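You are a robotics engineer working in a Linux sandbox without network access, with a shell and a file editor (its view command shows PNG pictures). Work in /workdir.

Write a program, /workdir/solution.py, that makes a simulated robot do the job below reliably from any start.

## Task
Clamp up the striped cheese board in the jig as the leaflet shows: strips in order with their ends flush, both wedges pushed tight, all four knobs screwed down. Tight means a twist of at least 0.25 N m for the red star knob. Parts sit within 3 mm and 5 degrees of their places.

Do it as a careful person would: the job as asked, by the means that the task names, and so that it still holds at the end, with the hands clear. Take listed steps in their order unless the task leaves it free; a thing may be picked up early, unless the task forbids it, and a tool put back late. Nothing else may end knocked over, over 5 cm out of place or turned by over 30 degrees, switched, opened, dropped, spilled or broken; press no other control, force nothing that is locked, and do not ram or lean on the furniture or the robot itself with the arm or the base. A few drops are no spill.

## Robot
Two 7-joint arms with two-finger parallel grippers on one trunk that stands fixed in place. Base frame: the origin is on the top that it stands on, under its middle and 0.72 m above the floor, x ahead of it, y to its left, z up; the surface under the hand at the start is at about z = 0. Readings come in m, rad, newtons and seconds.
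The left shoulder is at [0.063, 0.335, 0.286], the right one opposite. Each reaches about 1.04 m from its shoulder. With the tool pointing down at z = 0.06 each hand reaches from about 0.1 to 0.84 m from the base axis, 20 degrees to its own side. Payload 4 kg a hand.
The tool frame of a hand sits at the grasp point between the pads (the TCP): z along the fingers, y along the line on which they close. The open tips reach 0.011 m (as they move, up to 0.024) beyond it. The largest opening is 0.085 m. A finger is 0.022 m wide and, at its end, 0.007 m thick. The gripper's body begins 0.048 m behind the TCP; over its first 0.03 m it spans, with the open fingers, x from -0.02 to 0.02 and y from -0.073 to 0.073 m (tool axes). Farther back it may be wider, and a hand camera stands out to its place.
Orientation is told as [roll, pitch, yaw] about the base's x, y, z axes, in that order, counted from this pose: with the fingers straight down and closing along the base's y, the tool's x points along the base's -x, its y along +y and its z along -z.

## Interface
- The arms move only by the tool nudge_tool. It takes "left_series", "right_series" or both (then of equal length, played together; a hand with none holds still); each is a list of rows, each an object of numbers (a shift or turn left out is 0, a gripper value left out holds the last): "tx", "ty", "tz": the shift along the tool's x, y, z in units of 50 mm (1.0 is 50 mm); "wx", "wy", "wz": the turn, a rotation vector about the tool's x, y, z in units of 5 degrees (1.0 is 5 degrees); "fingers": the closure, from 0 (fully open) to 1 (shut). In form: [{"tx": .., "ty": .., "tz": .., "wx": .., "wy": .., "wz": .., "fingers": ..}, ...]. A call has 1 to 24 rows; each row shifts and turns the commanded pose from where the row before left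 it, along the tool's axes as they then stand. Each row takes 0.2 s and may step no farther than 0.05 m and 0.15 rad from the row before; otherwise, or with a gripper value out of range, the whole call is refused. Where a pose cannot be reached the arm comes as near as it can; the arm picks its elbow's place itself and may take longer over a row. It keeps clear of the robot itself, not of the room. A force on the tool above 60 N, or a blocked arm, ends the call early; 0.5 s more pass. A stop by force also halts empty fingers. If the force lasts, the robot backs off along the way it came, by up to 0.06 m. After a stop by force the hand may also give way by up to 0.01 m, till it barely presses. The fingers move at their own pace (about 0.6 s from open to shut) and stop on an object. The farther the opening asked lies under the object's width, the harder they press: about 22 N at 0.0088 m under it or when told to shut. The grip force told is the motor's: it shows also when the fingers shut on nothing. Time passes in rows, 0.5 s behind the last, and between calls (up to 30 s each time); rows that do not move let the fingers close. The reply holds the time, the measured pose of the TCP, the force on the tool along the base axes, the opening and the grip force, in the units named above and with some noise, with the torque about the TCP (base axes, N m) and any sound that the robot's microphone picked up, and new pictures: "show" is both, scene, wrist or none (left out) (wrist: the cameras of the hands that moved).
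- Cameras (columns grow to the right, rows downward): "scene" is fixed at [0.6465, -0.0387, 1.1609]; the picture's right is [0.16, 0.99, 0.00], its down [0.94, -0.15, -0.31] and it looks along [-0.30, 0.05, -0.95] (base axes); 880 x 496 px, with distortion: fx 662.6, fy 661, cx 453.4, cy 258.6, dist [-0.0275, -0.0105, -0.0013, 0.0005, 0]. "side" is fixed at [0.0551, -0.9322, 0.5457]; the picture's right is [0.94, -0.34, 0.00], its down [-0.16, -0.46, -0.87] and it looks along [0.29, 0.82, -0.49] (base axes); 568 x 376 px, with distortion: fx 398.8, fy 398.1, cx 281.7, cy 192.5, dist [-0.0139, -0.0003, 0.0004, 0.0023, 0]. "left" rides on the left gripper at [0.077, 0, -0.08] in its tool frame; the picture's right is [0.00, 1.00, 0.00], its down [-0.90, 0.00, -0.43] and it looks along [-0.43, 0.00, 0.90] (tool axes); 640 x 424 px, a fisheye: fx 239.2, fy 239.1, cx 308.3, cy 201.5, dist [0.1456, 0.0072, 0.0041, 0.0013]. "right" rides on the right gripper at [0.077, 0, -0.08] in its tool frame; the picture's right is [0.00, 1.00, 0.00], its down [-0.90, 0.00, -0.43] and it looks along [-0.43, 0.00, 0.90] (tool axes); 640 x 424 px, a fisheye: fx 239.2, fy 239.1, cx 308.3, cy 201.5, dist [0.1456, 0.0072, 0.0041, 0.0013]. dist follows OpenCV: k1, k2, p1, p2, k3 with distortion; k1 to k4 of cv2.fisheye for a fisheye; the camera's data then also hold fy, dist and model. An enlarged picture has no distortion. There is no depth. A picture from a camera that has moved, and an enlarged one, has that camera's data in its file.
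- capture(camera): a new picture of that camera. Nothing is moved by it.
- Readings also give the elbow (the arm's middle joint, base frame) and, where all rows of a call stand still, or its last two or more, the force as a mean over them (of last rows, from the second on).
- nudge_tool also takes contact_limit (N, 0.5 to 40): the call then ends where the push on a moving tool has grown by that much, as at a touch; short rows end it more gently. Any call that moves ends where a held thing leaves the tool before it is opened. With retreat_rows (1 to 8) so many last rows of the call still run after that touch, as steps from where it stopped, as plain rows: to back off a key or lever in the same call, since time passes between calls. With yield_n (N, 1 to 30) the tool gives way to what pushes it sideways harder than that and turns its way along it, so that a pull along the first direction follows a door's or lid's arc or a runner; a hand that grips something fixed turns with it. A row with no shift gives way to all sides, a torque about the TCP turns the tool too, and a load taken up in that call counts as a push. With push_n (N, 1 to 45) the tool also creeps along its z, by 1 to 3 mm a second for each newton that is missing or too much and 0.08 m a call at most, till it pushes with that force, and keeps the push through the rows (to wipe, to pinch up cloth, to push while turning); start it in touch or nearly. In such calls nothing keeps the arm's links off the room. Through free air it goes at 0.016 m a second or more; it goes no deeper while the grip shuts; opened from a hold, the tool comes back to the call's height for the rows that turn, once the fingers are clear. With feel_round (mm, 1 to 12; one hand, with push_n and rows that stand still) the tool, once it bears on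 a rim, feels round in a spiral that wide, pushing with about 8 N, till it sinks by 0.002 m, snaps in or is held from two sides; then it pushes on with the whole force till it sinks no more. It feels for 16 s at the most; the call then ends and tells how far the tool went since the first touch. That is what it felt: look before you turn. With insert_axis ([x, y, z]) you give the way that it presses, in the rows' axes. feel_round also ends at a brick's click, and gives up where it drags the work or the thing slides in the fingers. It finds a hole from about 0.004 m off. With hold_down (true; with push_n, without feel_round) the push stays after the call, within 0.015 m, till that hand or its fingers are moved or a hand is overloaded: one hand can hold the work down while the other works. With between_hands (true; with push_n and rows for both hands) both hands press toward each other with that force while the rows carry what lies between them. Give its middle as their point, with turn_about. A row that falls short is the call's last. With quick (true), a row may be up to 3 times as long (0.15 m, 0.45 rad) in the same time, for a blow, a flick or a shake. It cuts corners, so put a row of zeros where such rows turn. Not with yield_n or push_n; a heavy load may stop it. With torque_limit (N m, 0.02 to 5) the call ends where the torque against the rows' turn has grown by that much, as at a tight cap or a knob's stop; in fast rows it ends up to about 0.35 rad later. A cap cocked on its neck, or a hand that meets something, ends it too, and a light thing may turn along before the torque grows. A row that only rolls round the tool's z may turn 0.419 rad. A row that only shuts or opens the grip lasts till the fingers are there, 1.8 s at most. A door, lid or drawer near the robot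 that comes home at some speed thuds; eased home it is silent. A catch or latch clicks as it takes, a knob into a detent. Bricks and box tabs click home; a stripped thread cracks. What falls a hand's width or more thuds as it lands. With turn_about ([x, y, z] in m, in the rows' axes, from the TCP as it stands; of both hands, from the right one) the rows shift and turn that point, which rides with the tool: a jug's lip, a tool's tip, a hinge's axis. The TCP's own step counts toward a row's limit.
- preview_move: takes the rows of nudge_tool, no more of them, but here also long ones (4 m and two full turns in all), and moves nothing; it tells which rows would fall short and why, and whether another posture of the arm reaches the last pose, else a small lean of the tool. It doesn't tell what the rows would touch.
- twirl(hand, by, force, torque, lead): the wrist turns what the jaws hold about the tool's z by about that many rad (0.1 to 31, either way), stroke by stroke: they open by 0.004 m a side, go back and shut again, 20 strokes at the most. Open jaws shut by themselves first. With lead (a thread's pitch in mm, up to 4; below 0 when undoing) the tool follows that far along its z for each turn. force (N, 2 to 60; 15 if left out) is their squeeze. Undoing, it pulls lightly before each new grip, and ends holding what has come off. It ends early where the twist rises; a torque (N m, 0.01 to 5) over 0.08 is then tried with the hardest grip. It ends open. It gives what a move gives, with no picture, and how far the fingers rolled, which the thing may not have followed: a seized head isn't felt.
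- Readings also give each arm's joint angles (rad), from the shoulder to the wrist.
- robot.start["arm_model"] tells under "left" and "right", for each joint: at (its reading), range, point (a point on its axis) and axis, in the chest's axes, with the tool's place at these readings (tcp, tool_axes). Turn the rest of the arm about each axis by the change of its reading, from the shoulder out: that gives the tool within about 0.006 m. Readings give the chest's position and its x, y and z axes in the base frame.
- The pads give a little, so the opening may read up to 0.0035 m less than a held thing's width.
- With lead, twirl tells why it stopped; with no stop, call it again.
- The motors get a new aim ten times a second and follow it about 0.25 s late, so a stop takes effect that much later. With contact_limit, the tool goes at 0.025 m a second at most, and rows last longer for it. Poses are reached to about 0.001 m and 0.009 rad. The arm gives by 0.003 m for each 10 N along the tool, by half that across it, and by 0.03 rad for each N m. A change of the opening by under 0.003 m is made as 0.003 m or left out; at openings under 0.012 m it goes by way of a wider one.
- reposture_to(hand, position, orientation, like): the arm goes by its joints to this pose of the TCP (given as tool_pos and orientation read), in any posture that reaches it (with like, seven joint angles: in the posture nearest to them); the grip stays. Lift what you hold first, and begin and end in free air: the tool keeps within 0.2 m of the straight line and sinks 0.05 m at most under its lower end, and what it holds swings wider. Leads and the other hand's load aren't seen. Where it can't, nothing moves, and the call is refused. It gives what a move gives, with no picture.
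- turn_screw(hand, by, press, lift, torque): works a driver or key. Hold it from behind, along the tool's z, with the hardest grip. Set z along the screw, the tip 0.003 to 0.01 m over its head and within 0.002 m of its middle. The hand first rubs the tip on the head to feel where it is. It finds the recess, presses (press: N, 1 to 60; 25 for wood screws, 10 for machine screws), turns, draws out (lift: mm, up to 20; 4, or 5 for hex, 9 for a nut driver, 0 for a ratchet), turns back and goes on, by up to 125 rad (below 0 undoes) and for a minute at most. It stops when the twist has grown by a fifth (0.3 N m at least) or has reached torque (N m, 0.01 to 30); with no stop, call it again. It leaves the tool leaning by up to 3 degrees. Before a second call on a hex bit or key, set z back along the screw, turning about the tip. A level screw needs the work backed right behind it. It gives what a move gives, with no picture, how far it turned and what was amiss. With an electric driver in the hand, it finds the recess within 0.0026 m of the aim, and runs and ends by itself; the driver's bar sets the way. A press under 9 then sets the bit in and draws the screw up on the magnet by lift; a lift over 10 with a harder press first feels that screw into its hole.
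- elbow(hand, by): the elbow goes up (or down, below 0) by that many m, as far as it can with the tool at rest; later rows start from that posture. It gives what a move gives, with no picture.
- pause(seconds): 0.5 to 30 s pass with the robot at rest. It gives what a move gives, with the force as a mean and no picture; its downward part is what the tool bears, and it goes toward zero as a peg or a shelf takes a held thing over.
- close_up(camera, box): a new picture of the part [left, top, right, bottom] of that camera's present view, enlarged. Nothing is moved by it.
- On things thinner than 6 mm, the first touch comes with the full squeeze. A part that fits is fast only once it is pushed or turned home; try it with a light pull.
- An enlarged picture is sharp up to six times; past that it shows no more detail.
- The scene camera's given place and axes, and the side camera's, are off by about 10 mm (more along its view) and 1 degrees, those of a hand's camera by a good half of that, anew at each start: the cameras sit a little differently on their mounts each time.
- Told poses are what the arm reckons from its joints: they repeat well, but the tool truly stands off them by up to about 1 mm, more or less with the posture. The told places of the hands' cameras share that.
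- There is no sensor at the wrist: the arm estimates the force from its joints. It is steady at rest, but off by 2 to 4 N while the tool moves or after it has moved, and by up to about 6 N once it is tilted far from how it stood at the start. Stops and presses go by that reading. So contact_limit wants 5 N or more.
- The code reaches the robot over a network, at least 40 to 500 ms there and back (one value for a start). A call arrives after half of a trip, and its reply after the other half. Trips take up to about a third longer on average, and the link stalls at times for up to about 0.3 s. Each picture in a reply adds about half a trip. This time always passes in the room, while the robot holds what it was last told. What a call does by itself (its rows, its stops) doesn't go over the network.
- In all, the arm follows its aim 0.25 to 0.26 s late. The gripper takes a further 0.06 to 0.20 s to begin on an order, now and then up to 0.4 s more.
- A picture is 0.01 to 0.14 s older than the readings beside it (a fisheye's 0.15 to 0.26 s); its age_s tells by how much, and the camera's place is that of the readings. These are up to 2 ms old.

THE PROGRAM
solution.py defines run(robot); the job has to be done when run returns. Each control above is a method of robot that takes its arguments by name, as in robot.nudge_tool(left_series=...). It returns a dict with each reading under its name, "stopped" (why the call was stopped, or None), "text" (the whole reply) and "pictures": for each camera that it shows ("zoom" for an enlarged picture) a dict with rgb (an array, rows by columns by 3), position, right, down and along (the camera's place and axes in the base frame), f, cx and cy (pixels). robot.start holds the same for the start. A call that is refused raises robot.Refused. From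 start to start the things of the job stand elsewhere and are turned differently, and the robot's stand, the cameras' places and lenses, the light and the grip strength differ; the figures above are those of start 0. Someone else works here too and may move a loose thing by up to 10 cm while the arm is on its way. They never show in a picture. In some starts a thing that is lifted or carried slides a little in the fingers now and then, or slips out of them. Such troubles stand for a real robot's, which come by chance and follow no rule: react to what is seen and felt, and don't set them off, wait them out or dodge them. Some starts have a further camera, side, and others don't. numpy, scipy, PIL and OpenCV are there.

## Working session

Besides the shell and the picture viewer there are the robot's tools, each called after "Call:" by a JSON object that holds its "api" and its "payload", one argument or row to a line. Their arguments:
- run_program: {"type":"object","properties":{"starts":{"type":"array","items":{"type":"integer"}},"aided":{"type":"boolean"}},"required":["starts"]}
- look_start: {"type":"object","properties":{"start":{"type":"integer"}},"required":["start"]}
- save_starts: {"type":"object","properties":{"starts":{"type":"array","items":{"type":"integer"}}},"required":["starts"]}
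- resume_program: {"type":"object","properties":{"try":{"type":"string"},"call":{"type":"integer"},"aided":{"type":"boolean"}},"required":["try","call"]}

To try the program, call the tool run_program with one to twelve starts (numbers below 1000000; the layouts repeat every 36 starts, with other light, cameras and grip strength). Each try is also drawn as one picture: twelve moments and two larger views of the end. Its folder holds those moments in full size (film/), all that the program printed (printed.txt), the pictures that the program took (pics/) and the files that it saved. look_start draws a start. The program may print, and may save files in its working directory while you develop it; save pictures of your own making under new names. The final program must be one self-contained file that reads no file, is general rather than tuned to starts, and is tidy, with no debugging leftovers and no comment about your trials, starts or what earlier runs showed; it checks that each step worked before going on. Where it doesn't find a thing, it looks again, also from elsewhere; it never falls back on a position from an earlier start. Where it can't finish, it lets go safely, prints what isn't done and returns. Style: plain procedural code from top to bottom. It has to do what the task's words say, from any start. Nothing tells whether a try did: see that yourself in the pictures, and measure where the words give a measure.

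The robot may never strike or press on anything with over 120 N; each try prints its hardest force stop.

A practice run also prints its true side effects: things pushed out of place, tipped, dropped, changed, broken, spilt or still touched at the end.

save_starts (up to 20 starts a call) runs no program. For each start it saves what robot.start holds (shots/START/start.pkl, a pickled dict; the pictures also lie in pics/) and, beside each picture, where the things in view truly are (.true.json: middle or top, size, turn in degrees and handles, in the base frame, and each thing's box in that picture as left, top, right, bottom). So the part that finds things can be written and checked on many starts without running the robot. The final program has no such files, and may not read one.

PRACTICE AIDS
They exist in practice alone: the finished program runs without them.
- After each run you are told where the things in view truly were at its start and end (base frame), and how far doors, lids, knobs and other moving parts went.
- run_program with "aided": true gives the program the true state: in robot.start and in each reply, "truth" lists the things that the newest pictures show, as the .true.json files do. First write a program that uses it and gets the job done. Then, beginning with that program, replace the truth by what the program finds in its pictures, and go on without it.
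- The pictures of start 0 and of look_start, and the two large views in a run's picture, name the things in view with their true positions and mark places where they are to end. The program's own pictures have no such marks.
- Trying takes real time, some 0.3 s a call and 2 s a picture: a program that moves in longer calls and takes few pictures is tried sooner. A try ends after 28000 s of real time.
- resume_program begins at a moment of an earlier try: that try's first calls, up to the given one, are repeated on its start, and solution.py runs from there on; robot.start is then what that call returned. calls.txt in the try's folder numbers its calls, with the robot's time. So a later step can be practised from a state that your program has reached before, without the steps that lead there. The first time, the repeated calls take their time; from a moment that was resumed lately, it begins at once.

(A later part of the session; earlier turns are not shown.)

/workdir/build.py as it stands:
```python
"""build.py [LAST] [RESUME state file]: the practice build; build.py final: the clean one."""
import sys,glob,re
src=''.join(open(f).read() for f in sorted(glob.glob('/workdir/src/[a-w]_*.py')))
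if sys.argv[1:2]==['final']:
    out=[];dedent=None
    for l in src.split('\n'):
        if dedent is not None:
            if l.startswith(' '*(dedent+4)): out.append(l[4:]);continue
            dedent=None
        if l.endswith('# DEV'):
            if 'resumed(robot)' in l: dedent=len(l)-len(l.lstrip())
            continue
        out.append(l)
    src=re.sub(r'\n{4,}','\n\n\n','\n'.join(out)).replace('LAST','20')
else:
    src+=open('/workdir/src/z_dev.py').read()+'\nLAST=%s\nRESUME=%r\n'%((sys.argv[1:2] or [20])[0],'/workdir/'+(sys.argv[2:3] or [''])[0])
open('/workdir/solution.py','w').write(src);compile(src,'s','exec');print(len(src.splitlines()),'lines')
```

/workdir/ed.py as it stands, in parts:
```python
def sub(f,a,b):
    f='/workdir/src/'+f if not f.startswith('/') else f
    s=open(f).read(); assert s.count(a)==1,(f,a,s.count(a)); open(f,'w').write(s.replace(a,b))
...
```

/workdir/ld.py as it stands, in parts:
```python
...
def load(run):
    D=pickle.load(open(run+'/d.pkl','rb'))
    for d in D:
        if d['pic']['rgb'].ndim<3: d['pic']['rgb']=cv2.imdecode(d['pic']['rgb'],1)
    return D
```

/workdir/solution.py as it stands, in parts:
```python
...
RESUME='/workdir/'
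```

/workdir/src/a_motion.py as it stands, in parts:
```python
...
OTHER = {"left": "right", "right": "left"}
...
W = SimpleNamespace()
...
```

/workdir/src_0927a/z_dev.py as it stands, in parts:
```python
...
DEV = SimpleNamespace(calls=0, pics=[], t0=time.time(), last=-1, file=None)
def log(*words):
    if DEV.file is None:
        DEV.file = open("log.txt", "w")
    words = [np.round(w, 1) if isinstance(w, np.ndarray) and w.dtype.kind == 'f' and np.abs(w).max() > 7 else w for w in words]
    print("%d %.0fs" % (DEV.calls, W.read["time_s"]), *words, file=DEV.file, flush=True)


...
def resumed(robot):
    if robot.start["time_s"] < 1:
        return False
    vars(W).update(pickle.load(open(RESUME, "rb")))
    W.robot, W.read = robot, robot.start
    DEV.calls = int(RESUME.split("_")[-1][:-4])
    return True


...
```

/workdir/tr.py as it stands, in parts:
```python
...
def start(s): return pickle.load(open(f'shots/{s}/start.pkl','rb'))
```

```bash
cd /workdir && cat src/b_camera.py src/c_fit.py src/d_jig.py src/f_find.py
```

```text
# ---------------------------------------------------------------- pictures


def camera(view, mount=None):
    """Place and axes of the camera that took a view, with its mount's error taken out."""
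    if mount is None:
        mount = W.mount[view.hand]
    if view.known[0] is not mount:
        view.known = mount, (view.place + view.axes @ mount[:3], view.axes @ turn(mount[3:]))
    return view.known[1]


def project(view, points, mount=None):
    place, directions = camera(view, mount)
    local = (points - place) @ directions
    return view.middle + view.focal * local[..., :2] / np.maximum(local[..., 2:], 1e-3)


def sample(image, pixels):
    flat = pixels.reshape(len(pixels), -1, 2).astype(np.float32)
    return cv2.remap(image, flat, None, cv2.INTER_LINEAR).reshape(pixels.shape[:-1] + image.shape[2:])


def grid(low, high, cell, height):
    x, y = np.meshgrid(np.arange(low[0], high[0], cell), np.arange(low[1], high[1], cell), indexing="ij")
    return np.stack([x, y, np.full_like(x, height)], -1)


def make_view(hand, picture, pose, opening):
    """A picture with its camera's data, its tones for finding edges, and a mask that leaves out the fingers."""
    left, _, right = np.linalg.svd(np.c_[picture["right"], picture["down"], picture["along"]])
    view = SimpleNamespace(hand=hand, place=np.array(picture["position"]), axes=left @ right, focal=picture["f"],
                           middle=np.array([picture["cx"], picture["cy"]]), rgb=picture["rgb"], known=(None, None))
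    logs = np.log(cv2.GaussianBlur(view.rgb.astype(np.float32), (0, 0), 0.7) + 25)
    view.tones = logs @ np.float32([[0.4, 1.5, 0.0], [0.4, -1.5, -1.0], [0.2, 0.0, 1.0]])
    view.clear = np.ones(view.rgb.shape[:2], np.float32)
    half = opening / 2
    levels = [(0.026, half - 0.001, half + 0.011), (-0.02, half - 0.001, half + 0.026), (-0.05, 0, 0.07)]
    for side in (-1, 1):
        finger = np.array([[x, side * y, z] for z, *span in levels for y in span for x in (-0.014, 0.014)])
        cv2.fillConvexPoly(view.clear, cv2.convexHull(np.int32(project(view, pose[:3] + finger @ axes(pose).T))), 0)
    return view


def snap(hand, box=CLOSE):
    picture = W.robot.close_up(camera=hand, box=list(box))["pictures"]["zoom"]
    keep(hand, picture, box)  # DEV
    return make_view(hand, picture, measured(hand), opening_of(hand))


def hues(view, points):
    """How far each point's colour agrees with each of the known colours; all zero where it is not in sight."""
    pixels = project(view, points)
    logs = np.log(sample(view.rgb, pixels) / W.white[view.hand] + 8, dtype=np.float32)
    light, red, green = logs.mean(-1), logs[..., 0] - logs[..., 1], logs[..., 1] - logs[..., 2]
    shares = []
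    for table in COLOURS.values():
        levels, reds, greens = np.transpose(table)
        a, b = np.interp(light, levels, reds), np.interp(light, levels, greens)
        shares.append(1 / (1 + ((red - a) ** 2 + (green - b) ** 2) / (0.07 + 0.1 * np.hypot(a, b)) ** 2) ** 3)
    shares = np.stack(shares, -1)
    return np.float32(shares / shares.sum(-1, keepdims=True) * (sample(view.clear, pixels) > 0.99)[..., None])


def fused_hues(views, points):
    """The colours at these points over several views, the steepest counting most."""
    total = 0
    for view in views:
        sight = camera(view)[0] - points
        steep = sight[..., 2] / np.linalg.norm(sight, axis=-1)
        total = total + hues(view, points) * np.float32(np.clip(steep - 0.6, 0, 1) ** 2)[..., None]
    return total / np.maximum(total.sum(-1, keepdims=True), 1e-4)


# ---------------------------------------------------------------- fitting known shapes to edges


def rectangle(x0, x1, y0, y1):
    return np.array([[x0, y0], [x1, y0], [x1, y1], [x0, y1]])


def edges(corners, top, foot=None, sides=None):
    """Short pieces of a prism's rims: their two ends, and the way they must face to be seen."""
    pieces = []
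    for i in range(len(corners)) if sides is None else sides:
        a, b = corners[i], corners[(i + 1) % len(corners)]
        length = np.linalg.norm(b - a)
        outward = [(b - a)[1] / length, (a - b)[0] / length, 0]
        count = max(1 + int(length > 0.009), round(length / 0.025))
        for k in range(count):
            p, q = a + (b - a) * (k + 0.12) / count, a + (b - a) * (k + 0.88) / count
            pieces.append([[*p, top], [*q, top], [0, 0, 1]])
            if foot is not None:
                pieces.append([[*p, foot], [*q, foot], outward])
    return np.array(pieces)


def halved(pieces):
    middles = pieces[:, :2].mean(1)
    return np.concatenate([np.stack([pieces[:, k], middles, pieces[:, 2]], 1) for k in (0, 1)])


def profiles(view, pieces, pose, reach):
    """For each piece in sight: its middle, its normal in the picture and the contrast along that normal."""
    ends = placed(pose, pieces[:, :2])
    sight = camera(view)[0] - ends.mean(1)
    facing = np.sum(pieces[:, 2] @ frame(pose).T * sight, 1) / np.linalg.norm(sight, axis=1) > 0.12
    pixels = project(view, ends)
    along = pixels[:, 1] - pixels[:, 0]
    normals = along[:, ::-1] * [1, -1] / (np.linalg.norm(along, axis=1, keepdims=True) + 1e-9)
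    line = pixels[:, :1] + along[:, None] * np.linspace(0, 1, 9)[:, None]
    seen = facing & (sample(view.clear, line).min(1) > 0.99)
    comb = line[:, :, None] + normals[:, None, None] * np.arange(-reach - 1, reach + 1.1, 0.5)[:, None]
    tones = sample(view.tones, np.clip(comb, 0, len(view.tones) - 1)).mean(1)
    contrast = np.linalg.norm(tones[:, 4:] - tones[:, :-4], axis=2)
    return pieces[seen, :2].mean(1), normals[seen], contrast[seen]


def match(views, pieces, pose, spread):
    """One round of the fit: the pose within the spread that lays most rims on edges, and those edges."""
    nearest = min(np.linalg.norm(camera(view)[0] - pose[:3]) / view.focal for view in views)
    size = np.abs(pieces[:, :2]).max()
    reach = int(np.clip((2.2 * spread[:3].max() + size * spread[3:].max()) / nearest, 4, 60))
    found, slopes = [], []
    for view in views:
        points, normals, contrast = profiles(view, pieces, pose, reach)
        pixels = project(view, placed(pose, points))
        slopes.append(np.stack([np.sum((project(view, placed(pose + 0.01 * step, points)) - pixels) * normals, 1)
                                for step in np.diag(spread)], 1) * 100)
        found.append((view, points, normals, pixels, contrast))
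    slopes, contrast = np.concatenate(slopes), np.concatenate([item[4] for item in found])
    if len(slopes) < 8:
        return pose, 0.0, []
    crest = contrast / (contrast + 0.12) * (contrast / (cv2.dilate(contrast, np.ones((1, 7))) + 1e-6)) ** 2
    rows, dice = np.arange(len(slopes)), np.random.default_rng(0)
    best, width = np.zeros((1, 6)), 1.0
    for blur in (0.2, 0.12, 0.06, 0.03, 0.0, 0.0):
        soft = cv2.GaussianBlur(cv2.dilate(crest, np.ones((1, 1 + 2 * int(blur * reach)))), (0, 1), 1 + blur * reach)
        tries = np.r_[best, best[dice.integers(len(best), size=1500)] + dice.normal(0, width, (1500, 6))]
        spots = np.clip(np.rint(2 * (tries @ slopes.T + reach)), 0, 4 * reach).astype(int)
        merit = soft[rows, spots].mean(1) - 0.004 * np.sum(tries ** 2, 1)
        best, width = tries[np.argsort(-merit)[:25]], width * 0.5
    change = best[0]
    offsets = np.arange(-reach, reach + 0.1, 0.5)
    for tolerance in (1.5, 1.0, 1.0):
        peak = np.argmax(crest * np.exp(-0.5 * ((offsets - (slopes @ change)[:, None]) / 2.5) ** 2), 1)
        peak = np.clip(peak, 1, 4 * reach - 1)
        before, at, after = (contrast[rows, peak + k] for k in (-1, 0, 1))
        shift = offsets[peak] + np.clip(0.25 * (after - before) / np.maximum(2 * at - before - after, 1e-6), -0.5, 0.5)
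        weight = crest[rows, peak] / (1 + ((shift - slopes @ change) / tolerance) ** 2)
        change = np.linalg.solve(slopes.T * weight @ slopes + 0.3 * np.eye(6), slopes.T @ (weight * shift))
    links, first = [], 0
    for view, points, normals, pixels, _ in found:
        part = slice(first, first + len(points))
        links.append((view, points, normals, pixels + normals * shift[part, None], weight[part]))
        first += len(points)
    return pose + change * spread, float(weight.mean()), links


def fit(views, pieces, pose, spread):
    """Pose of a thing from a guess, how well its rims lie on edges (0 to 1), and those edges."""
    spread = np.array(spread, float)
    pose = match(views, pieces, np.array(pose, float), spread)[0]
    return match(views, pieces, pose, spread * 0.35)


# ---------------------------------------------------------------- finding the jig


def jig_edges():
    fence, rail = rectangle(-0.0983, 0.0983, FENCE, 0.1505), rectangle(-0.0983, 0.0983, -0.1505, -0.1222)
    stop, floor = rectangle(STOP, 0.0983, -0.056, FENCE), rectangle(-0.0983, 0.0983, -0.1222, FENCE)
    return np.concatenate([edges(fence, TOP, FLOOR, [0]), edges(fence, TOP, None, [1, 2, 3]),
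                           edges(rail, TOP, FLOOR, [2]), edges(rail, TOP, None, [0, 1, 3]),
                           edges(stop, 0.0293, FLOOR, [0, 3]), edges(stop, 0.0293, None, [1]),
                           edges(floor, FLOOR, None, [3])])


def spot_jig(view):
    """The jig's rough place in one view, from its grey floor and pale rim on the green mat."""
    plane = grid([0.05, view.place[1] - 0.6], [0.7, view.place[1] + 0.6], 0.004, 0.028)
    chroma = np.ascontiguousarray(sample(view.tones, np.clip(project(view, plane), 0, len(view.tones) - 1))[..., 1:])
    tries = []
    for yaw in np.radians(np.arange(-20, 21, 4)):
        x, y, _ = np.moveaxis(grid([-0.124, -0.164], [0.126, 0.166], 0.004, 0) @ turn([0, 0, yaw]), -1, 0)
        body = (np.abs(x) < 0.098) & (np.abs(y) < 0.15)
        rim = body & ((y > FENCE) | (y < -0.122) | ((x > STOP) & (y > -0.056)))
        pattern = np.where(rim[..., None], [0.13, -0.18], np.where(body[..., None], [0, 0], [-0.28, -0.15]))
        likeness = cv2.matchTemplate(chroma, np.float32(pattern), cv2.TM_CCOEFF_NORMED)
        for _ in range(3):
            i, j = np.unravel_index(likeness.argmax(), likeness.shape)
            tries.append((likeness[i, j], np.r_[plane[i, j, :2] + [0.124, 0.164], 0, yaw, 0, 0]))
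            likeness[max(i - 8, 0):i + 9, max(j - 8, 0):j + 9] = -1
    tries.sort(key=lambda item: -item[0])
    fits = [fit([view], jig_edges(), pose, [0.007, 0.007, 0.008, 0.03, 0.005, 0.005])[:2] for _, pose in tries[:12]]
    pose, quality = max(fits, key=lambda item: item[1])
    log('spot', pose, quality, sorted(np.round([f[1] for f in fits], 2).tolist()), tries[0][0])  # DEV
    return np.r_[pose[:2], 0, pose[3], 0, 0] if quality > 0.52 else None


def calibrate(hand, views, jig):
    """Find together where the jig stands for this hand, how its camera sits on the mount, and its white."""
    def misses(values, links):
        pose, mount = np.r_[values[6:8], 0, values[8], 0, 0], values[:6].copy()
        return np.concatenate([np.sqrt(weight) * np.sum((project(view, placed(pose, points), mount) - pixels) * normals, 1)
                               for view, points, normals, pixels, weight in links] + [mount * 60])

    rails = [edges(rectangle(x - 0.008, x + 0.008, y - length / 2, y + length / 2), 0.006, None, [1, 3]) for x, y, length in RAILS]
    pieces = np.concatenate([jig_edges()] + [rail[::2] for rail in rails])
    values = np.r_[W.mount[hand], jig[[0, 1, 3]]]
    rounds = [(jig_edges(), [0.011, 0.011, 0.009, 0.02, 0.008, 0.008]), (pieces, [0.002, 0.002, 0.002, 0.005, 0.005, 0.005])]
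    for model, spread in rounds[hand in W.jig:]:
        fits = [fit([view], model, jig, spread) for view in views]
        links = [link for _, quality, found in fits if quality > 0.33 for link in found]
        if len(links) < 3:
            return False
        for tolerance in (3.0, 0.7):
            values = least_squares(misses, values, args=(links,), loss="cauchy", f_scale=tolerance, x_scale=0.001).x
        W.mount[hand], jig = values[:6], np.r_[values[6:8], 0, values[8], 0, 0]
    floor = placed(jig, grid([-0.06, -0.07], [0.05, 0.08], 0.005, FLOOR))
    greys = np.concatenate([sample(view.rgb, pixels)[sample(view.clear, pixels) > 0.99]
                            for view in views for pixels in [project(view, floor)]])
    greys = np.median(greys / (greys.mean(1, keepdims=True) + 1e-6), 0)
    if np.median(np.abs(misses(values, links))) > 1.0:
        return False
    W.jig[hand], W.white[hand] = jig, greys
    log('cal', hand, jig[[0, 1, 3]] * 1000, values[:6] * 1000, np.round([f[1] for f in fits], 2), np.median(np.abs(misses(values, links))), greys)  # DEV
    return True


# ---------------------------------------------------------------- finding the parts


def ring(radius, count, lobes=0.0):
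    angles = np.arange(count) * 2 * PI / count
    return (radius + lobes * np.cos(5 * angles))[:, None] * np.c_[np.cos(angles), np.sin(angles)]


def new_part(kind, pose, on_side=False):
    length, width, height = KINDS[kind][1:4]
    size = np.array([length, height, width] if on_side else [length, width, height])
    return SimpleNamespace(kind=kind, pose=np.array(pose, float), size=size, on_side=on_side, felt=False, pushed=False, score=0.0)


def part_edges(part):
    """The rims of a part; a wedge's thin end and one lobe of a knob point along its x."""
    x, y, z = part.size / 2
    if part.kind == "knob":
        return np.concatenate([edges(ring(0.0159, 30, 0.0026), z, z - 0.012), edges(ring(0.0079, 12), z), edges(ring(0.0042, 8), z)])
    if part.kind == "wedge" and not part.on_side:
        return edges(np.array([[-x, -y], [x, -0.006], [x, 0.006], [-x, y]]), z, -z)
    pieces = [edges(rectangle(-x, x, -y, y), z, -z), edges(rectangle(-x, x, -y, y), z, -z, [1, 3])]
    if part.kind == "caul" and not part.on_side:
        pieces += [edges(ring(0.0049, 8) + [end, 0], z) for end in (-STUD_Y, STUD_Y)]
    return np.concatenate(pieces)


def probes(part):
    """Points of a part's top face, and groups of points just outside it."""
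    x, y, _ = part.size / 2
    if part.kind == "knob":
        return ring(0.0115, 10, 0.002), [ring(0.026, 10), ring(0.003, 10)]
    y = 0.006 if part.kind == "wedge" else y
    line = np.linspace(0.003 - x, x - 0.003, 13)
    inside = np.array([[a, b] for a in line for b in (-0.55 * y, 0.55 * y)])
    beside = [np.c_[line[1::2], np.full(6, side * (part.size[1] / 2 + 0.005))] for side in (-1, 1)]
    return inside, beside + [np.array([[end * (x + a), 0] for a in (0.005, 0.012, 0.022)]) for end in (-1, 1)]


def own_colour(kind, shares):
    return shares[..., HUE[KINDS[kind][0]]] + (0.4 * shares[..., HUE["pine"]] if kind in ("walnut", "maple") else 0)


def guesses(kind, plane, shares):
    """Places and turns at which the colour map shows something of this kind's colour and outline."""
    cell = plane[1, 0, 0] - plane[0, 0, 0]
    colour = np.pad(own_colour(kind, shares), 100)
    spots = np.argwhere((cv2.blur(colour, (13, 13)) > 0.25) if kind == "knob" else colour > 0.4)
    part = new_part(kind, np.zeros(6))
    inside, outside = probes(part)
    yaws = np.radians(np.arange(0, 72, 12) if kind == "knob" else np.arange(0, 180, 10 if kind == "wedge" else 2))
    flat, index = colour.ravel(), spots @ [colour.shape[1], 1]
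    scores = np.zeros((len(spots), len(yaws)))
    for i, yaw in enumerate(yaws):
        steps = [np.rint(points @ turn([0, 0, yaw])[:2, :2].T / cell).astype(int) @ [colour.shape[1], 1]
                 for points in [inside] + outside]
        scores[:, i] = flat[index[:, None] + steps[0]].mean(1)
        good = scores[:, i] > 0.4
        scores[good, i] -= sum(flat[index[good, None] + step].mean(1) for step in steps[1:]) * 1.2 / len(outside)
    places, turns, best = plane[0, 0, :2] + (spots - 100) * cell, yaws[scores.argmax(1)], scores.max(1)
    found = []
    while len(found) < KINDS[kind][4] + 6 and len(best) and best.max() > 0.35:
        i = best.argmax()
        found.append(np.r_[places[i], plane[0, 0, 2] - part.size[2] / 2, turns[i], 0, 0])
        local = (places - places[i]) @ turn([0, 0, turns[i]])[:2, :2]
        best[np.all(np.abs(local) < part.size[:2] / 2 + [0.01, 0.003], axis=1)] = 0
    return found


def top_colour(part, views):
    inside = probes(part)[0]
    points = placed(part.pose, np.c_[inside, np.full(len(inside), part.size[2] / 2)])
    shares = np.concatenate([hues(view, points[None])[0] for view in views])
    return own_colour(part.kind, shares).sum() / max(shares.sum(), 0.5 * len(inside))


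def holes_up(caul, views):
    spots = placed(caul.pose, [[[end * along, 0, 0.012] for along in np.linspace(0.115, 0.141, 14)] for end in (-1, 1)])
    for view in views:
        light = sample(view.rgb, project(view, spots)).mean(-1)
        if np.any((light[:, 7:].min(1) < 0.55 * np.median(light[:, :6], 1)) & (sample(view.clear, project(view, spots)).min(1) > 0)):
            return True
    return False


def best_views(views, point, count):
    middle = np.array(point[:3])[None, None]
    seen = [view for view in views if sample(view.clear, project(view, middle))[0, 0] > 0.99]
    return sorted(seen, key=lambda view: (middle[0, 0] - camera(view)[0])[2] / np.linalg.norm(middle - camera(view)[0]))[:count]


def refine(kind, guess, views):
    """The best fit among the ways in which a part of this kind may lie near the guess."""
    ways = [(0, 0, False)]
    if kind == "wedge":
        ways += [(PI, 0, False), (0, 0, True)]
    elif kind == "bar":
        ways += [(0, -0.35, False), (0, 0.35, False)]
    elif kind not in ("knob", "caul"):
        ways += [(0, 0, True)]
    top, parts = guess[2] + KINDS[kind][3] / 2, []
    for yaw, roll, on_side in ways:
        part = new_part(kind, guess + [0, 0, 0, yaw, 0, roll], on_side)
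        part.pose[2] = max(top - part.size[2] / 2 - 0.003 * on_side, part.size[2] / 2)
        short = part.size[0] < 0.1
        spread = [0.003, 0.003, 0.004, 0.12 if short else 0.02, 0.025, 0.12 if kind == "bar" else 0.02]
        part.pose, quality, _ = fit(views, part_edges(part), part.pose, spread)
        sunk = max(0.0, part.size[2] / 2 - 0.002 - part.pose[2])
        part.score = quality * min(1.0, top_colour(part, views) / 0.7) * (0.95 if on_side or roll else 1) - 40 * sunk
        parts.append(part)
    part = max(parts, key=lambda part: part.score)
    if kind == "caul" and not holes_up(part, views):
        part.on_side, part.size, part.score = True, part.size[[0, 2, 1]], part.score * 0.8
    return part


def box_gap(pose, size, points):
    """Distance of points from a box; below zero inside it."""
    over = np.abs((points - pose[:3]) @ frame(pose)) - np.asarray(size) / 2
    return np.linalg.norm(np.maximum(over, 0), axis=-1) + np.minimum(over.max(-1), 0)


def overlap(part, other):
    line = placed(part.pose, np.linspace(-0.45, 0.45, 10)[:, None] * [part.size[0], 0, 0])
    crossing = abs(wrap(part.pose[3] - other.pose[3], PI)) > 0.1 and part.kind != "knob"
    return np.mean(box_gap(other.pose, other.size + [0, 0, 0 if crossing or part.kind != other.kind else 0.05], line) < 0.001)


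def find_parts(views, low, high, height, kinds=KINDS):
    """The loose parts that the views show within a window, with their tops at about that height."""
    plane = grid(low, high, 0.002, height)
    shares = fused_hues(views, plane)
    x, y, _ = np.moveaxis((plane - W.jig["left"][:3]) @ frame(W.jig["left"]), -1, 0)
    walls = (y > FENCE) | (y < -0.121) | ((x > STOP) & (y > -0.057))
    shares[(np.abs(x) < 0.1) & (np.abs(y) < 0.152) & ((walls & (height < 0.045)) | (height < 0.03))] = 0
    beside = y < -0.66
    x, y, _ = np.moveaxis((plane - W.leaflet[:3]) @ turn([0, 0, W.leaflet[3]]), -1, 0)
    shares[beside | ((x > -0.004) & (np.abs(y) < 0.212)) | (x > 0.195)] = 0
    parts = []
    for kind in kinds:
        found = [refine(kind, guess, best) for guess in guesses(kind, plane, shares) if (best := best_views(views, guess, 4))]
        for part in sorted(found, key=lambda part: -part.score):
            if part.score > 0.3 and all(overlap(part, other) < 0.3 for other in parts + W.laid):
                parts.append(part)
                if kind == "caul":
                    shares[box_gap(part.pose, part.size + [0, 0, 0.05], plane) < 0.002] = 0
    return parts
```

```bash
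cd /workdir && cat src/g_space.py src/h_survey.py; cat lib.py show.py exp.py exp_body.py ed.py
```

```text
# ---------------------------------------------------------------- keeping clear


def top_points(pose, size, spacing=0.004):
    x, y = (np.linspace(-s / 2, s / 2, int(np.ceil(s / spacing)) + 1) for s in size[:2])
    return placed(pose, np.stack([*np.meshgrid(x, y), np.full((len(y), len(x)), size[2] / 2)], -1).reshape(-1, 3))


def furniture_points():
    """Points on all that stands fixed: the jig, the leaflets, the window and the robot's own columns."""
    blocks = [(0, -0.005, 0.196, 0.234, FLOOR), (0, 0.1312, 0.196, 0.038, TOP), (0, -0.136, 0.196, 0.028, TOP),
              (0.089, 0.028, 0.018, 0.168, 0.0295)]
    blocks += [(x, y, 0.016, length, 0.006) for x, y, length in RAILS]
    jig = [top_points(np.r_[x, y, 0, 0, 0, 0], [a, b, 2 * top]) for x, y, a, b, top in blocks]
    for end in (-1, 1):
        jig.append(np.c_[ring(0.007, 12) + [end * PEG_X, PEG_Y], np.full(12, 0.038)])
        jig += [np.c_[ring(0.004, 6) + [end * STUD_X, side * STUD_Y], np.full(6, z)]
                for side in (-1, 1) for z in (0.046, 0.056, 0.066, STUD_TOP)]
    slope = top_points(np.r_[0.05, 0, 0.1395, 0, -np.radians(70), 0], [0.297, 0.43, 0.006], 0.012)
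    tent = np.r_[slope, slope * [-1, 1, 1] + [0.2, 0, 0]]
    stand = np.r_[W.leaflet[:4], 0, 0]
    window = grid([0, -0.8], [0.5, 0.7], 0.03, 0.235).reshape(-1, 3)[:, ::-1]
    columns = [np.c_[ring(radius, 16) + place, np.full(16, z)] for z in np.arange(0.01, 0.36, 0.02)
               for place, radius in (([0.06, 0.33], 0.06 + 0.03 * (z > 0.2)), ([0.06, -0.33], 0.06 + 0.03 * (z > 0.2)), ([0.0, 0.0], 0.065))]
    return np.concatenate([placed(W.jig["left"], np.concatenate(jig)), placed(stand, tent),
                           placed(stand, np.r_[tent + [0, -0.86, 0], window])] + columns)


def part_points(part):
    if part.kind == "knob":
        return placed(part.pose, np.c_[ring(0.0159, 30, 0.0026), np.full(30, part.size[2] / 2)])
    return top_points(part.pose, part.size)


def obstacles(without=None):
    return np.concatenate([W.furniture] + [part_points(part) for part in W.parts + W.laid if part is not without])


def near(points, pose, radius):
    return points[np.hypot(points[:, 0] - pose[0], points[:, 1] - pose[1]) < radius]


def settled(part):
    """A part's pose with the height and slope that its supports give it, where these agree with what was seen."""
    flat, half = part.pose * [1, 1, 0, 1, 0, 0], part.size / 2
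    local = (near(obstacles(part), flat, 0.16) - flat[:3]) @ frame(flat)
    bottom = part.pose[2] - half[2] - local[:, 0] * np.tan(part.pose[4])
    under = local[np.all(np.abs(local[:, :2]) < half[:2] - 0.0015, axis=1) & (local[:, 2] < bottom + 0.007)]
    supports, slopes = np.r_[under[:, ::2], [[-half[0], 0], [half[0], 0]]], np.linspace(-0.4, 0.4, 401)
    heights = (supports[:, 1] + slopes[:, None] * supports[:, 0]).max(1)
    best = np.argmin(heights + 0.002 * np.abs(slopes - part.pose[4]))
    pose = np.r_[part.pose[:2], heights[best] + half[2], part.pose[3], slopes[best], part.pose[5]]
    return pose if abs(pose[2] - part.pose[2]) < 0.008 and abs(pose[4] - part.pose[4]) < 0.1 else part.pose


def tip_length(opening):
    return np.interp(opening, [0, 0.017, 0.034, 0.051, 0.07, 0.085], [0.024, 0.0244, 0.0235, 0.0207, 0.016, 0.011])


def hand_boxes(opening):
    """The hand as boxes (low and high corner) in its upright frame, where the camera stands out toward -x."""
    tip, half = -tip_length(opening), opening / 2
    finger = np.array([[[-0.011, half, tip], [0.011, half + 0.0073, tip + 0.0065]],
                       [[-0.011, half, tip + 0.0065], [0.011, half + 0.014, tip + 0.04]],
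                       [[-0.016, half, tip + 0.04], [0.016, half + 0.034, 0.05]]])
    knuckles = [[[-0.021, -wide, low], [0.021, wide, low + 0.028]]
                for wide, low in ((0.049 + 0.6 * half, 0.046), (0.063 + 0.26 * half, 0.072))]
    body = [[[-0.046, -0.046, 0.062], [0.046, 0.046, 0.36]], [[-0.11, -0.028, 0.053], [0.0, 0.028, 0.12]],
            [[-0.1, -0.05, 0.12], [0.0, 0.05, 0.22]], [[0.0, -0.035, 0.075], [0.062, 0.035, 0.135]]]
    return np.concatenate([finger, finger * [1, -1, 1], knuckles, body])


def clearance(pose, boxes, points):
    """The least gap, up to 0.01 m, between boxes that ride on a pose and the points or the bench."""
    middles, halves = boxes.mean(1), np.abs(boxes[:, 1] - boxes[:, 0]) / 2
    directions = frame(pose)
    bottoms = pose[2] + middles @ directions[2] - halves @ np.abs(directions[2])
    gap = min(bottoms.min(), 0.01)
    points = points[points[:, 2] > bottoms.min() - gap]
    local = directions.T @ (points - pose[:3]).T
    for middle, half in zip(middles, halves):
        gap = (np.abs(local - middle[:, None]) - half[:, None]).max(0).min(initial=gap)
    return gap


def part_box(part):
    return np.array([[-part.size / 2, part.size / 2]])


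def is_free(hand, poses, points):
    """Whether the hand, with what it holds, can pass through these poses."""
    boxes, held = hand_boxes(opening_of(hand)), W.held[hand]
    for pose in poses:
        around = near(points, pose, 0.3)
        if strain(hand, pose) == np.inf or clearance(pose, boxes, around) < 0.006:
            return False
        if held and clearance(chain(pose, held.grip), part_box(held), around) < 0.006:
            return False
    return True


def eased(hand, pose):
    """The pose, shifted toward or away from the shoulder to where the arm works with ease."""
    reach = (wrist(pose) - SHOULDER[hand])[:2]
    return pose + np.r_[reach * (np.clip(np.linalg.norm(reach), 0.33, 0.48) / np.linalg.norm(reach) - 1), 0, 0, 0, 0]


def route(hand, goal):
    """Poses that lead up, across and down to a goal in free air, or None."""
    start, points = W.aim[hand], obstacles()
    points = points[points[:, 2] > 0.028]
    first, last = eased(hand, start), eased(hand, goal)
    hubs = [[], [first], [last], [first, last], [first, eased(hand, (first + last) / 2), last],
            [np.r_[0.37, start[1:]], np.r_[0.37, goal[1:]]]]
    for height, hub in product((0.0, 0.135, 0.19, 0.26, 0.34), hubs):
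        poses = [np.r_[pose[:2], max(pose[2], height), pose[3:]] for pose in [start] + hub + [goal]]
        steps = np.concatenate([between(a, b, 0.015, 0.08) for a, b in zip(poses, poses[1:])])
        if min(pose[2] for pose in poses) > 0.075 and is_free(hand, steps, points):
            return [pose for pose in poses if np.abs(pose - start).max() > 1e-6 and np.abs(pose - goal).max() > 1e-6] + [goal]
    return None


def travel(hand, goal, **options):
    """Take the hand to a goal in free air, with the other arm out of the way."""
    other = OTHER[hand]
    if not W.held[other] and np.abs(W.aim[other] - rest_pose(other)).max() > 0.01:
        rest(other)
    poses = route(hand, goal)
    if poses is None: log('no route', hand, W.aim[hand], goal)  # DEV
    if poses is None or not move(hand, *np.repeat(poses, 2, axis=0), **options):
        return False
    return reposture(hand, goal, W.read[hand + "_joint angles"]) or not W.read["stopped"]


def rest(hand):
    poses = route(hand, rest_pose(hand))
    move(hand, *(poses or [np.r_[W.aim[hand][:2], 0.34, W.aim[hand][3:]]]))
    straighten(hand)


def leaned(pose, point, lean):
    """The pose, tipped about a point so that its top moves along the level vector lean by that angle."""
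    tipping = turn([-lean[1], lean[0], 0])
    return wound(pose_from(point + tipping @ (pose[:3] - point), tipping @ frame(pose)), pose[3])


def view_pose(hand, target, distance, yaw):
    """A pose from which the hand's camera sees the target, leaning as far as the arm's reach asks for."""
    target = np.r_[target[:2], 0.02]
    pose = chain(np.r_[target, yaw, 0, 0], np.r_[0.077 - 0.16 * distance, 0, 0.987 * distance - 0.08, 0, 0, 0])
    inward = -np.array([np.cos(bearing(hand, target)), np.sin(bearing(hand, target))])
    for angle in np.arange(0, 0.9, 0.05):
        tipped = for_arm(hand, leaned(pose, target, angle * inward))
        if np.linalg.norm(wrist(tipped) - SHOULDER[hand]) < 0.7:
            break
    return tipped


# ---------------------------------------------------------------- looking round


def view_from_above(hand, pose, box=AHEAD):
    """A picture from high over the bench, where nothing stands in the way."""
    if not move(hand, pose, settle=1):
        straighten(hand)
        move(hand, pose, settle=1)
    return snap(hand, box)


def find_jig():
    for y in (0.26, 0.55, 0.0, 0.4, -0.15):
        jig = spot_jig(view_from_above("left", view_pose("left", [0.36, y], 0.44, -PI), (108, 0, 508, 250)))
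        if jig is not None:
            return jig
    raise RuntimeError("the jig is not to be seen")


def calibration_views(hand, jig, distance):
    away = bearing(hand, jig) - PI
    return [view_from_above(hand, view_pose(hand, placed(jig, [0, aside, 0]), distance, away + yaw))
            for yaw, aside in ((-1.3, 0.05), (-0.4, -0.09), (0.4, 0.09), (1.3, -0.05))]


def working_views(hand, jig):
    """Pictures of the jig from the height at which the hand works over it."""
    poses = [for_arm(hand, chain(jig, np.r_[0, aside, 0.115, yaw, 0, 0])) for aside, yaw in ((0.04, 0), (0.04, PI / 2), (-0.04, PI), (-0.04, -PI / 2))]
    return [view_from_above(hand, pose, WIDE) for pose in sorted(poses, key=lambda pose: -pose[3]) if strain(hand, pose) < 1.6]


def bench_views(hand, jig, nudge):
    """Pictures of that part of the bench which this hand overlooks."""
    columns = [y for y in jig[1] + nudge + np.array([-0.47, -0.22, 0.02, 0.22, 0.42]) if (y > -0.06) == (hand == "left")]
    views = []
    for i, y in enumerate(columns[::int(SIDE[hand])]):
        for x in (0.24 + nudge, 0.52 - abs(nudge))[::1 - 2 * (i % 2)]:
            views.append(view_from_above(hand, view_pose(hand, [x, y], 0.38, -PI)))
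    return views


def take_stock(views):
    """List the loose parts from pictures of the whole bench."""
    jig = W.jig["left"]
    found = find_parts(views, [0.02, jig[1] - 0.68], [0.76, jig[1] + 0.54], 0.022)
    if W.surveys:
        for height in (0.037, 0.056):
            found += [part for part in find_parts(views, jig[:2] - [0.2, 0.25], jig[:2] + [0.2, 0.25], height)
                      if part.pose[2] > 0.022 and all(overlap(part, other) < 0.3 for other in found)]
    found.sort(key=lambda part: -part.score)
    W.parts = []
    for kind, (*_, count) in KINDS.items():
        W.parts += [part for part in found if part.kind == kind][:count - sum(part.kind == kind for part in W.laid)]
    for part in W.parts:
        part.pose = settled(part)
    plane = grid([0.1, jig[1] - 0.5], [0.62, jig[1] + 0.45], 0.005, 0.003)
    W.clutter = plane[fused_hues(views, plane)[..., HUE["mat"]] < 0.6]
    W.surveys, W.stale = W.surveys + 1, False
    log('stock', len(W.parts), 'of', len(found), 'min', min([p.score for p in W.parts] + [9]), [(p.kind, p.pose) for p in W.parts if p.on_side])  # DEV


def first_survey():
    """Find the jig, calibrate both cameras on it, and find the leaflet and the parts."""
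    jig, views = find_jig(), []
    for hand in ("left", "right"):
        bench = bench_views(hand, jig, 0.0)
        close = calibration_views(hand, jig, 0.31) + [view for view in bench if np.linalg.norm(view.place[:2] - jig[:2]) < 0.33]
        if not calibrate(hand, close, jig) and not calibrate(hand, close + calibration_views(hand, jig, 0.36), jig):
            raise RuntimeError(f"the {hand} camera could not be calibrated on the jig")
        calibrate(hand, close + working_views(hand, W.jig[hand]) + [view for view in bench if not any(view is other for other in close)], W.jig[hand])
        move(hand, raised(W.aim[hand], 0.1), rest_pose(hand))
        straighten(hand)
        jig, views = W.jig["left"], views + bench
    guess = chain(jig, np.r_[0.196, 0, 0, 0, -np.radians(70), 0])
    pose, quality, _ = fit([view for view in views if view.place[0] > 0.4], edges(rectangle(0, 0.297, -0.21, 0.21), 0, None, [0, 2, 3]),
                           guess, [0.008, 0.008, 1e-4, 0.03, 0.02, 1e-4])
    W.leaflet = pose if quality > 0.25 else guess
    W.furniture = furniture_points()
    take_stock(views)


def survey():
    """Look over the whole bench again, each time from other places."""
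    log('SURVEY')  # DEV
    views = []
    for hand in OTHER:
        rest(hand)
    for hand in OTHER:
        move(hand, opening=0.085)
        views += bench_views(hand, W.jig["left"], (0.0, 0.035, -0.035)[W.surveys % 3])
        rest(hand)
    take_stock(views)
import glob,re,pickle,os,time,sys
import numpy as np
np.set_printoptions(precision=3,suppress=True,linewidth=200)
for f in sorted(glob.glob('/workdir/src/[a-w]_*.py')): exec(compile(open(f).read(),f,'exec'))
from ld import load
from mont import mont
from tr import truth
def log(*a): print(*a)
def mk(D):
    V=[]
    for d in D:
        v=make_view(d['hand'],d['pic'],d['pose'],d.get('width',0.085));v.tag=d['tag'];v.pose=d['pose'];v.d=d;V.append(v)
    return V
def views_of(run,cal=True):
    D=load(run);W.mount={h:np.zeros(6) for h in OTHER}
    if cal and os.path.exists(run+'/mount.pkl'): W.mount=pickle.load(open(run+'/mount.pkl','rb'))
    return mk(D)
def layout(run): return int(run.split('start')[-1])%36
RUNS=sorted(glob.glob('runs/011_start*'),key=layout)
def draw(view,pieces,pose,img=None,col=(255,0,255),k=1):
    img=cv2.resize(view.rgb,None,fx=k,fy=k,interpolation=cv2.INTER_CUBIC) if img is None else img
    ends=placed(pose,pieces[:,:2]);sight=camera(view)[0]-ends.mean(1)
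    ok=np.sum(pieces[:,2]@frame(pose).T*sight,1)>0
    for a,b in (project(view,ends)[ok]+0.5)*k-0.5:
        if np.abs([a,b]).max()<1e4: cv2.line(img,tuple(np.int32(a*16)),tuple(np.int32(b*16)),col,1,cv2.LINE_AA,4)
    return img
def tparts(s):
    out=[]
    for t in truth(s):
        k=t['name'].split()[0] if 'strip' in t['name'] else t['name'].split()[1]
        a=np.radians(t['yaw'])+(PI/2 if t['size'][1]>t['size'][0] else 0);L,w=sorted(t['size'][:2])[::-1];h=t['size'][2]
        if t['tilt']>60: w,h=h,w
        out.append(SimpleNamespace(kind=k,pose=np.r_[t['centre'],a,0,0],size=np.array([L,w,h]),tilt=t['tilt'],on_side=t['tilt']>60,score=1))
    return out
PAL=np.array([(0,90,50),(110,110,140),(255,255,200),(200,160,200),(130,75,40),(255,0,0),(255,150,40),(255,255,0),(60,110,255)])
def setup(run):
    V=views_of(run);W.white=pickle.load(open(run+'/white.pkl','rb'));W.jig=pickle.load(open(run+'/jig.pkl','rb'))
    for h in OTHER: W.white.setdefault(h,W.white['left']);W.jig.setdefault(h,W.jig['left'])
    W.laid=[];W.failed=[];W.surveys=0;W.held={h:None for h in OTHER}
    W.leaflet=fit([v for v in V if v.tag=='sv' and v.place[0]>0.4],edges(rectangle(0,0.297,-0.21,0.21),0,None,[0,2,3]),chain(W.jig["left"],np.r_[0.196,0,0,0,-np.radians(70),0]),[0.008,0.008,1e-4,0.03,0.02,1e-4])[0]
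    W.furniture=furniture_points()
    return V
def compare(P,T):
    out=[];T=list(T)
    for p in P:
        if p.kind=='knob': out.append('k%.2f'%p.score);continue
        c=[q for q in T if q.kind==p.kind and np.linalg.norm(q.pose[:2]-p.pose[:2])<0.015]
        if not c: out.append('FALSE %s %s %.2f'%(p.kind,p.pose[:4],p.score));continue
        q=c[0];T=[x for x in T if x is not q];e=p.pose-q.pose;e[3]=wrap(e[3],PI)
        if np.abs(e[:3]).max()>0.003 or abs(e[3])>0.04 or p.on_side!=(q.tilt>60): out.append('%s %s side%d/%d %.2f'%(p.kind,(e*1000).round().astype(int).tolist(),p.on_side,q.tilt,p.score))
    return out,'MISS',[(q.kind,q.pose[:2]) for q in T]
def state(run,k=-1):
    f=sorted(glob.glob(run+'/state_*.pkl'),key=lambda f:int(f.split('_')[-1][:-4]))[k]
    vars(W).update(pickle.load(open(f,'rb')));return mk(load(run))
def own_view(view):
    own=SimpleNamespace(**vars(view));pose=view.pose
    own.place,own.axes,own.known=(view.place-pose[:3])@frame(pose),frame(pose).T@view.axes,(None,None);return own
"""show.py run call,call,... [cols] [scale]: the pictures taken at these call numbers"""
import sys,glob
from mont import mont
from ld import load
D=load(sorted(glob.glob('runs/'+sys.argv[1]))[-1]);want=sys.argv[2].split(',')
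D=[d for d in D if any(d['tag'].split()[0]==w or (not w.isdigit() and w in d['tag']) for w in want)]
mont([d['pic']['rgb'] for d in D],'v/a.png',int(sys.argv[3]) if len(sys.argv)>3 else 3,float(sys.argv[4]) if len(sys.argv)>4 else 0.8,labels=[d['tag'] for d in D])
"""exp.py statefile: build with the experiment in exp_body.py as run"""
import sys,subprocess
subprocess.run(['python','build.py','20',sys.argv[1]])
open('solution.py','a').write('''
def plain_run(robot):
    resumed(robot)
    for h in OTHER: W.aim[h]=for_arm(h,measured(h))
    def tell(tag,h):
        log(tag,(within(measured(h),W.jig[h])*1000).round(1),W.read[h+'_contact_force'],W.read[h+'_ft_torque'],opening_of(h),W.read['stopped'] and W.read['stopped'][:70])
'''+''.join('    '+l for l in open('exp_body.py')))
h='left';J=W.jig[h]
# leaflet
p=for_arm(h,chain(J,np.r_[0.09,-0.1,0.26,PI,0.0,0]));p[4]=0.75
log(travel(h,p*[1,1,1,1,0,0]),move(h,p,settle=1))
snap(h,(108,0,508,400));snap(h,(228,20,388,180))
move(h,p*[1,1,1,1,0,0])
insert_wedge(1)
h='right';J=W.jig[h]
for end,goal in ((-1,0.027),(1,0.027),(-1,0.0245),(1,0.02)):
    part=[q for q in W.laid if q.kind=='wedge'][end>0]
    b=within(part.pose,W.jig['left'])
    first=for_arm(h,chain(J,np.r_[b[0]+end*0.040,b[1]-0.003,0.053,PI if end<0 else 0,0,0]))
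    d=np.r_[frame(J)[:,0]*-end,0,0,0]
    travel(h,raised(first,0.06),opening=0.0);move(h,raised(first,0.028));touch_down(h,first)
    for k in range(1,14):
        move(h,first+0.0015*k*d,settle=3)
        x=abs(within(measured(h),J)[0])*1000-36
        log('end',end,'cmd %.1f meas %.1f'%(abs(b[0])*1000+4-1.5*k,x),W.read[h+'_contact_force'])
        if x<goal*1000+0.4:break
    move(h,first,settle=1);move(h,for_arm(h,chain(J,np.r_[0.0,-0.088,0.10,PI/2,0,0]))*[0,0,1,0,0,0]+W.aim[h]*[1,1,0,1,1,1]);travel(h,for_arm(h,chain(J,np.r_[0.0,-0.03,0.10,PI/2,0,0])))
    v=snap(h,(208,0,408,200))
    for q in W.laid[-4:]:
        s=seen_in_jig(q,v,[0.004,0.0015,0.0005,0.02,0.005,0.005])
        if s is not None: q.pose=chain(W.jig['left'],s)
def sub(f,a,b):
    f='/workdir/src/'+f if not f.startswith('/') else f
    s=open(f).read(); assert s.count(a)==1,(f,a,s.count(a)); open(f,'w').write(s.replace(a,b))
def fn(f,name,new):
    """replace a top-level function"""
    import re
    f='/workdir/src/'+f;s=open(f).read()
    m=re.search(r'^def %s\(.*?(?=\n\n\n|\n?\Z)'%name,s,re.S|re.M);assert m,(f,name)
    open(f,'w').write(s[:m.start()]+new.strip('\n')+s[m.end():])
```

```bash
cd /workdir && for d in runs/019_start*; do echo == $d; ls $d | grep state | sed 's/state_//;s/.pkl//' | sort -n | tail -3 | tr '\n' ' '; echo; grep -E "LOST|NOT HOME|GIVE|BLOCKED|STOP|REFUSED|aside|taken|move ended" $d/log.txt | cut -c1-170 | head -20; done
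```

```text
== runs/019_start0
395 404 466 
== runs/019_start12
474 490 513 
387 642s aside left [ 0.429 -0.02   0.035 -1.572  0.012 -0.   ]
403 672s aside left [ 0.429 -0.018  0.036 -1.571 -0.138 -0.   ]
419 701s aside left [ 0.429  0.025  0.033 -1.569 -0.007 -0.   ]
484 814s aside left [ 0.47   0.233  0.049 -4.712 -0.3    0.   ]
== runs/019_start16
408 428 452 
358 571s taken 0.0141 [-0.2, -0.4, -0.1]
== runs/019_start29
415 428 448 
215 374s STOP nudge_tool stopped in row 4 (left hand): the held thing left the tool; the commanded pose is now the measured one []
215 374s move ended left stopped in row 4 (left hand): the held thing left the tool; the commanded pose is now the measured one [ 0.333  0.857  0.118 -0.023  0.     0.   
215 374s LOST walnut [ 0.333  0.857  0.118 -0.026  0.002 -0.002]
422 708s aside left [ 0.576  0.2    0.046 -3.142 -0.3    0.   ]
== runs/019_start34
360 377 398 
== runs/019_start4
495 513 538 
301 474s BLOCKED [-0.    -0.     0.007  0.001 -0.002 -0.001]
368 589s STOP nudge_tool stopped in row 8 (left hand): the held thing left the tool; the commanded pose is now the measured one ['heard: thud']
368 589s move ended left stopped in row 8 (left hand): the held thing left the tool; the commanded pose is now the measured one [ 0.35  -0.053  0.097 -3.143 -0.3   -0.   
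368 589s LOST walnut [ 0.31   0.165  0.135 -3.056 -0.272 -0.005]
442 722s taken 0.014 [-0.8, 0.9, 3.1]
```

```bash
cd /workdir && python - <<'E'
from ed import *
sub('z_dev.py','''    vars(W).update(pickle.load(open(RESUME, "rb")))
    W.robot, W.read = robot, robot.start
    DEV.calls = int(RESUME.split("_")[-1][:-4])
''','''    def off(f):
        aim = pickle.load(open(f, "rb"))["aim"]
        stamp = [l for l in open(os.path.dirname(f) + "/log.txt") if l.startswith(f.split("_")[-1][:-4] + " ") and "CHECKPOINT" in l][0]
        return abs(float(stamp.split()[1][:-1]) - robot.start["time_s"]) + 1000 * sum(np.abs(aim[h][:3] - robot.start[h + "_tool_pos"]).sum() for h in OTHER)
    file = min(RESUME, key=off)
    print("resumed", file[13:], "%.1f" % off(file))
    vars(W).update(pickle.load(open(file, "rb")))
    W.robot, W.read = robot, robot.start
    DEV.calls = int(file.split("_")[-1][:-4])
''')
sub('/workdir/build.py',"'/workdir/'+(sys.argv[2:3] or [''])[0])","['/workdir/'+f for f in sys.argv[2:]])")
sub('/workdir/exp.py',"sys.argv[1]])","*sys.argv[1:]])")
E
python build.py 17 runs/019_start34/state_398.pkl runs/019_start16/state_452.pkl; tail -n 3 runs/019_start34/calls.txt; tail -5 runs/019_start34/log.txt | cut -c1-200; ls start0/pics
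```

```text
1637 lines
400 653.8 s reposture_to
401 654.7 s nudge_tool
402 655.8 s reposture_to
398 649s jig in view [ 0.321  0.085 -0.358 -0.338 -0.077 -0.028] 0.70
398 649s seen wedge [  26.8  -88.2   34.5 3039.1    1.2    0.1] 0.75 0.99
398 649s jig in view [ 0.321  0.085 -0.358 -0.338 -0.077 -0.028] 0.70
398 649s seen bar [ -0.6 -70.8  26.   -0.3  -0.2   0.3] 0.72 1.00
398 649s == CHECKPOINT 14 real 681 [0.39 0.06]
000_left.json
000_left.png
000_right.json
000_right.png
000_scene.json
000_scene.png
000_side.json
000_side.png
```

Call:
{"api": "resume_program", "payload": {
  "try": "019_start34",
  "call": 398
}}

```text
start 34: the program ran to its end; ended at 936 s after 58 calls; force stops 0; side effects: none; picture: runs/020_start34/film.png
truly, at the start (base frame, m): walnut strip middle [0.151, 0.961, 0.01], turned 106.0 degrees; maple strip middle [0.309, 0.303, 0.016], turned -61.0 degrees; padauk strip middle [0.323, 0.813, 0.016], turned -93.0 degrees; maple strip middle [0.336, 0.148, 0.016], turned -73.0 degrees; walnut strip middle [0.345, 0.955, 0.016], turned -85.0 degrees; cherry strip middle [0.453, 0.107, 0.01], turned 3.0 degrees; walnut strip middle [0.328, 0.707, 0.016], turned -82.0 degrees; maple strip middle [0.345, 0.885, 0.016], turned -95.0 degrees; padauk strip middle [0.161, 0.074, 0.01], turned -102.0 degrees; maple strip middle [0.386, 0.753, 0.016], turned -90.0 degrees; walnut strip middle [0.314, 0.233, 0.016], turned -89.0 degrees; pressure bar middle [0.356, -0.024, 0.009], turned -109.0 degrees; yellow wedge middle [0.647, 0.24, 0.016], turned 137.0 degrees; clamping caul middle [0.5, 0.498, 0.012], turned -83.0 degrees; yellow wedge middle [0.445, 0.235, 0.016], turned 29.0 degrees; clamping caul middle [0.54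, 0.145, 0.012], turned -97.0 degrees
truly, at the end (base frame, m): walnut strip middle [0.347, 0.523, 0.028], turned -90.0 degrees; maple strip middle [0.347, 0.48, 0.028], turned -90.0 degrees; padauk strip middle [0.348, 0.494, 0.028], turned -90.0 degrees; maple strip middle [0.348, 0.61, 0.028], turned 90.0 degrees; walnut strip middle [0.348, 0.465, 0.028], turned 90.0 degrees; cherry strip middle [0.347, 0.545, 0.028], turned 90.0 degrees; walnut strip middle [0.348, 0.625, 0.028], turned 90.0 degrees; maple strip middle [0.347, 0.582, 0.028], turned -90.0 degrees; padauk strip middle [0.348, 0.596, 0.028], turned -90.0 degrees; maple strip middle [0.347, 0.508, 0.028], turned 90.0 degrees; walnut strip middle [0.347, 0.567, 0.028], turned -90.0 degrees; pressure bar middle [0.348, 0.449, 0.027], turned -90.0 degrees; yellow wedge middle [0.375, 0.432, 0.034], turned 84.0 degrees; clamping caul middle [0.415, 0.52, 0.049], turned -90.0 degrees; yellow wedge middle [0.323, 0.432, 0.034], turned -85.0 degrees; clamping caul middle [0.283, 0.519, 0.049], turned 90.0 degrees
resumed /019_start34/state_398.pkl 1.3
17 parts 1 surveys
time 936 real 1187
```

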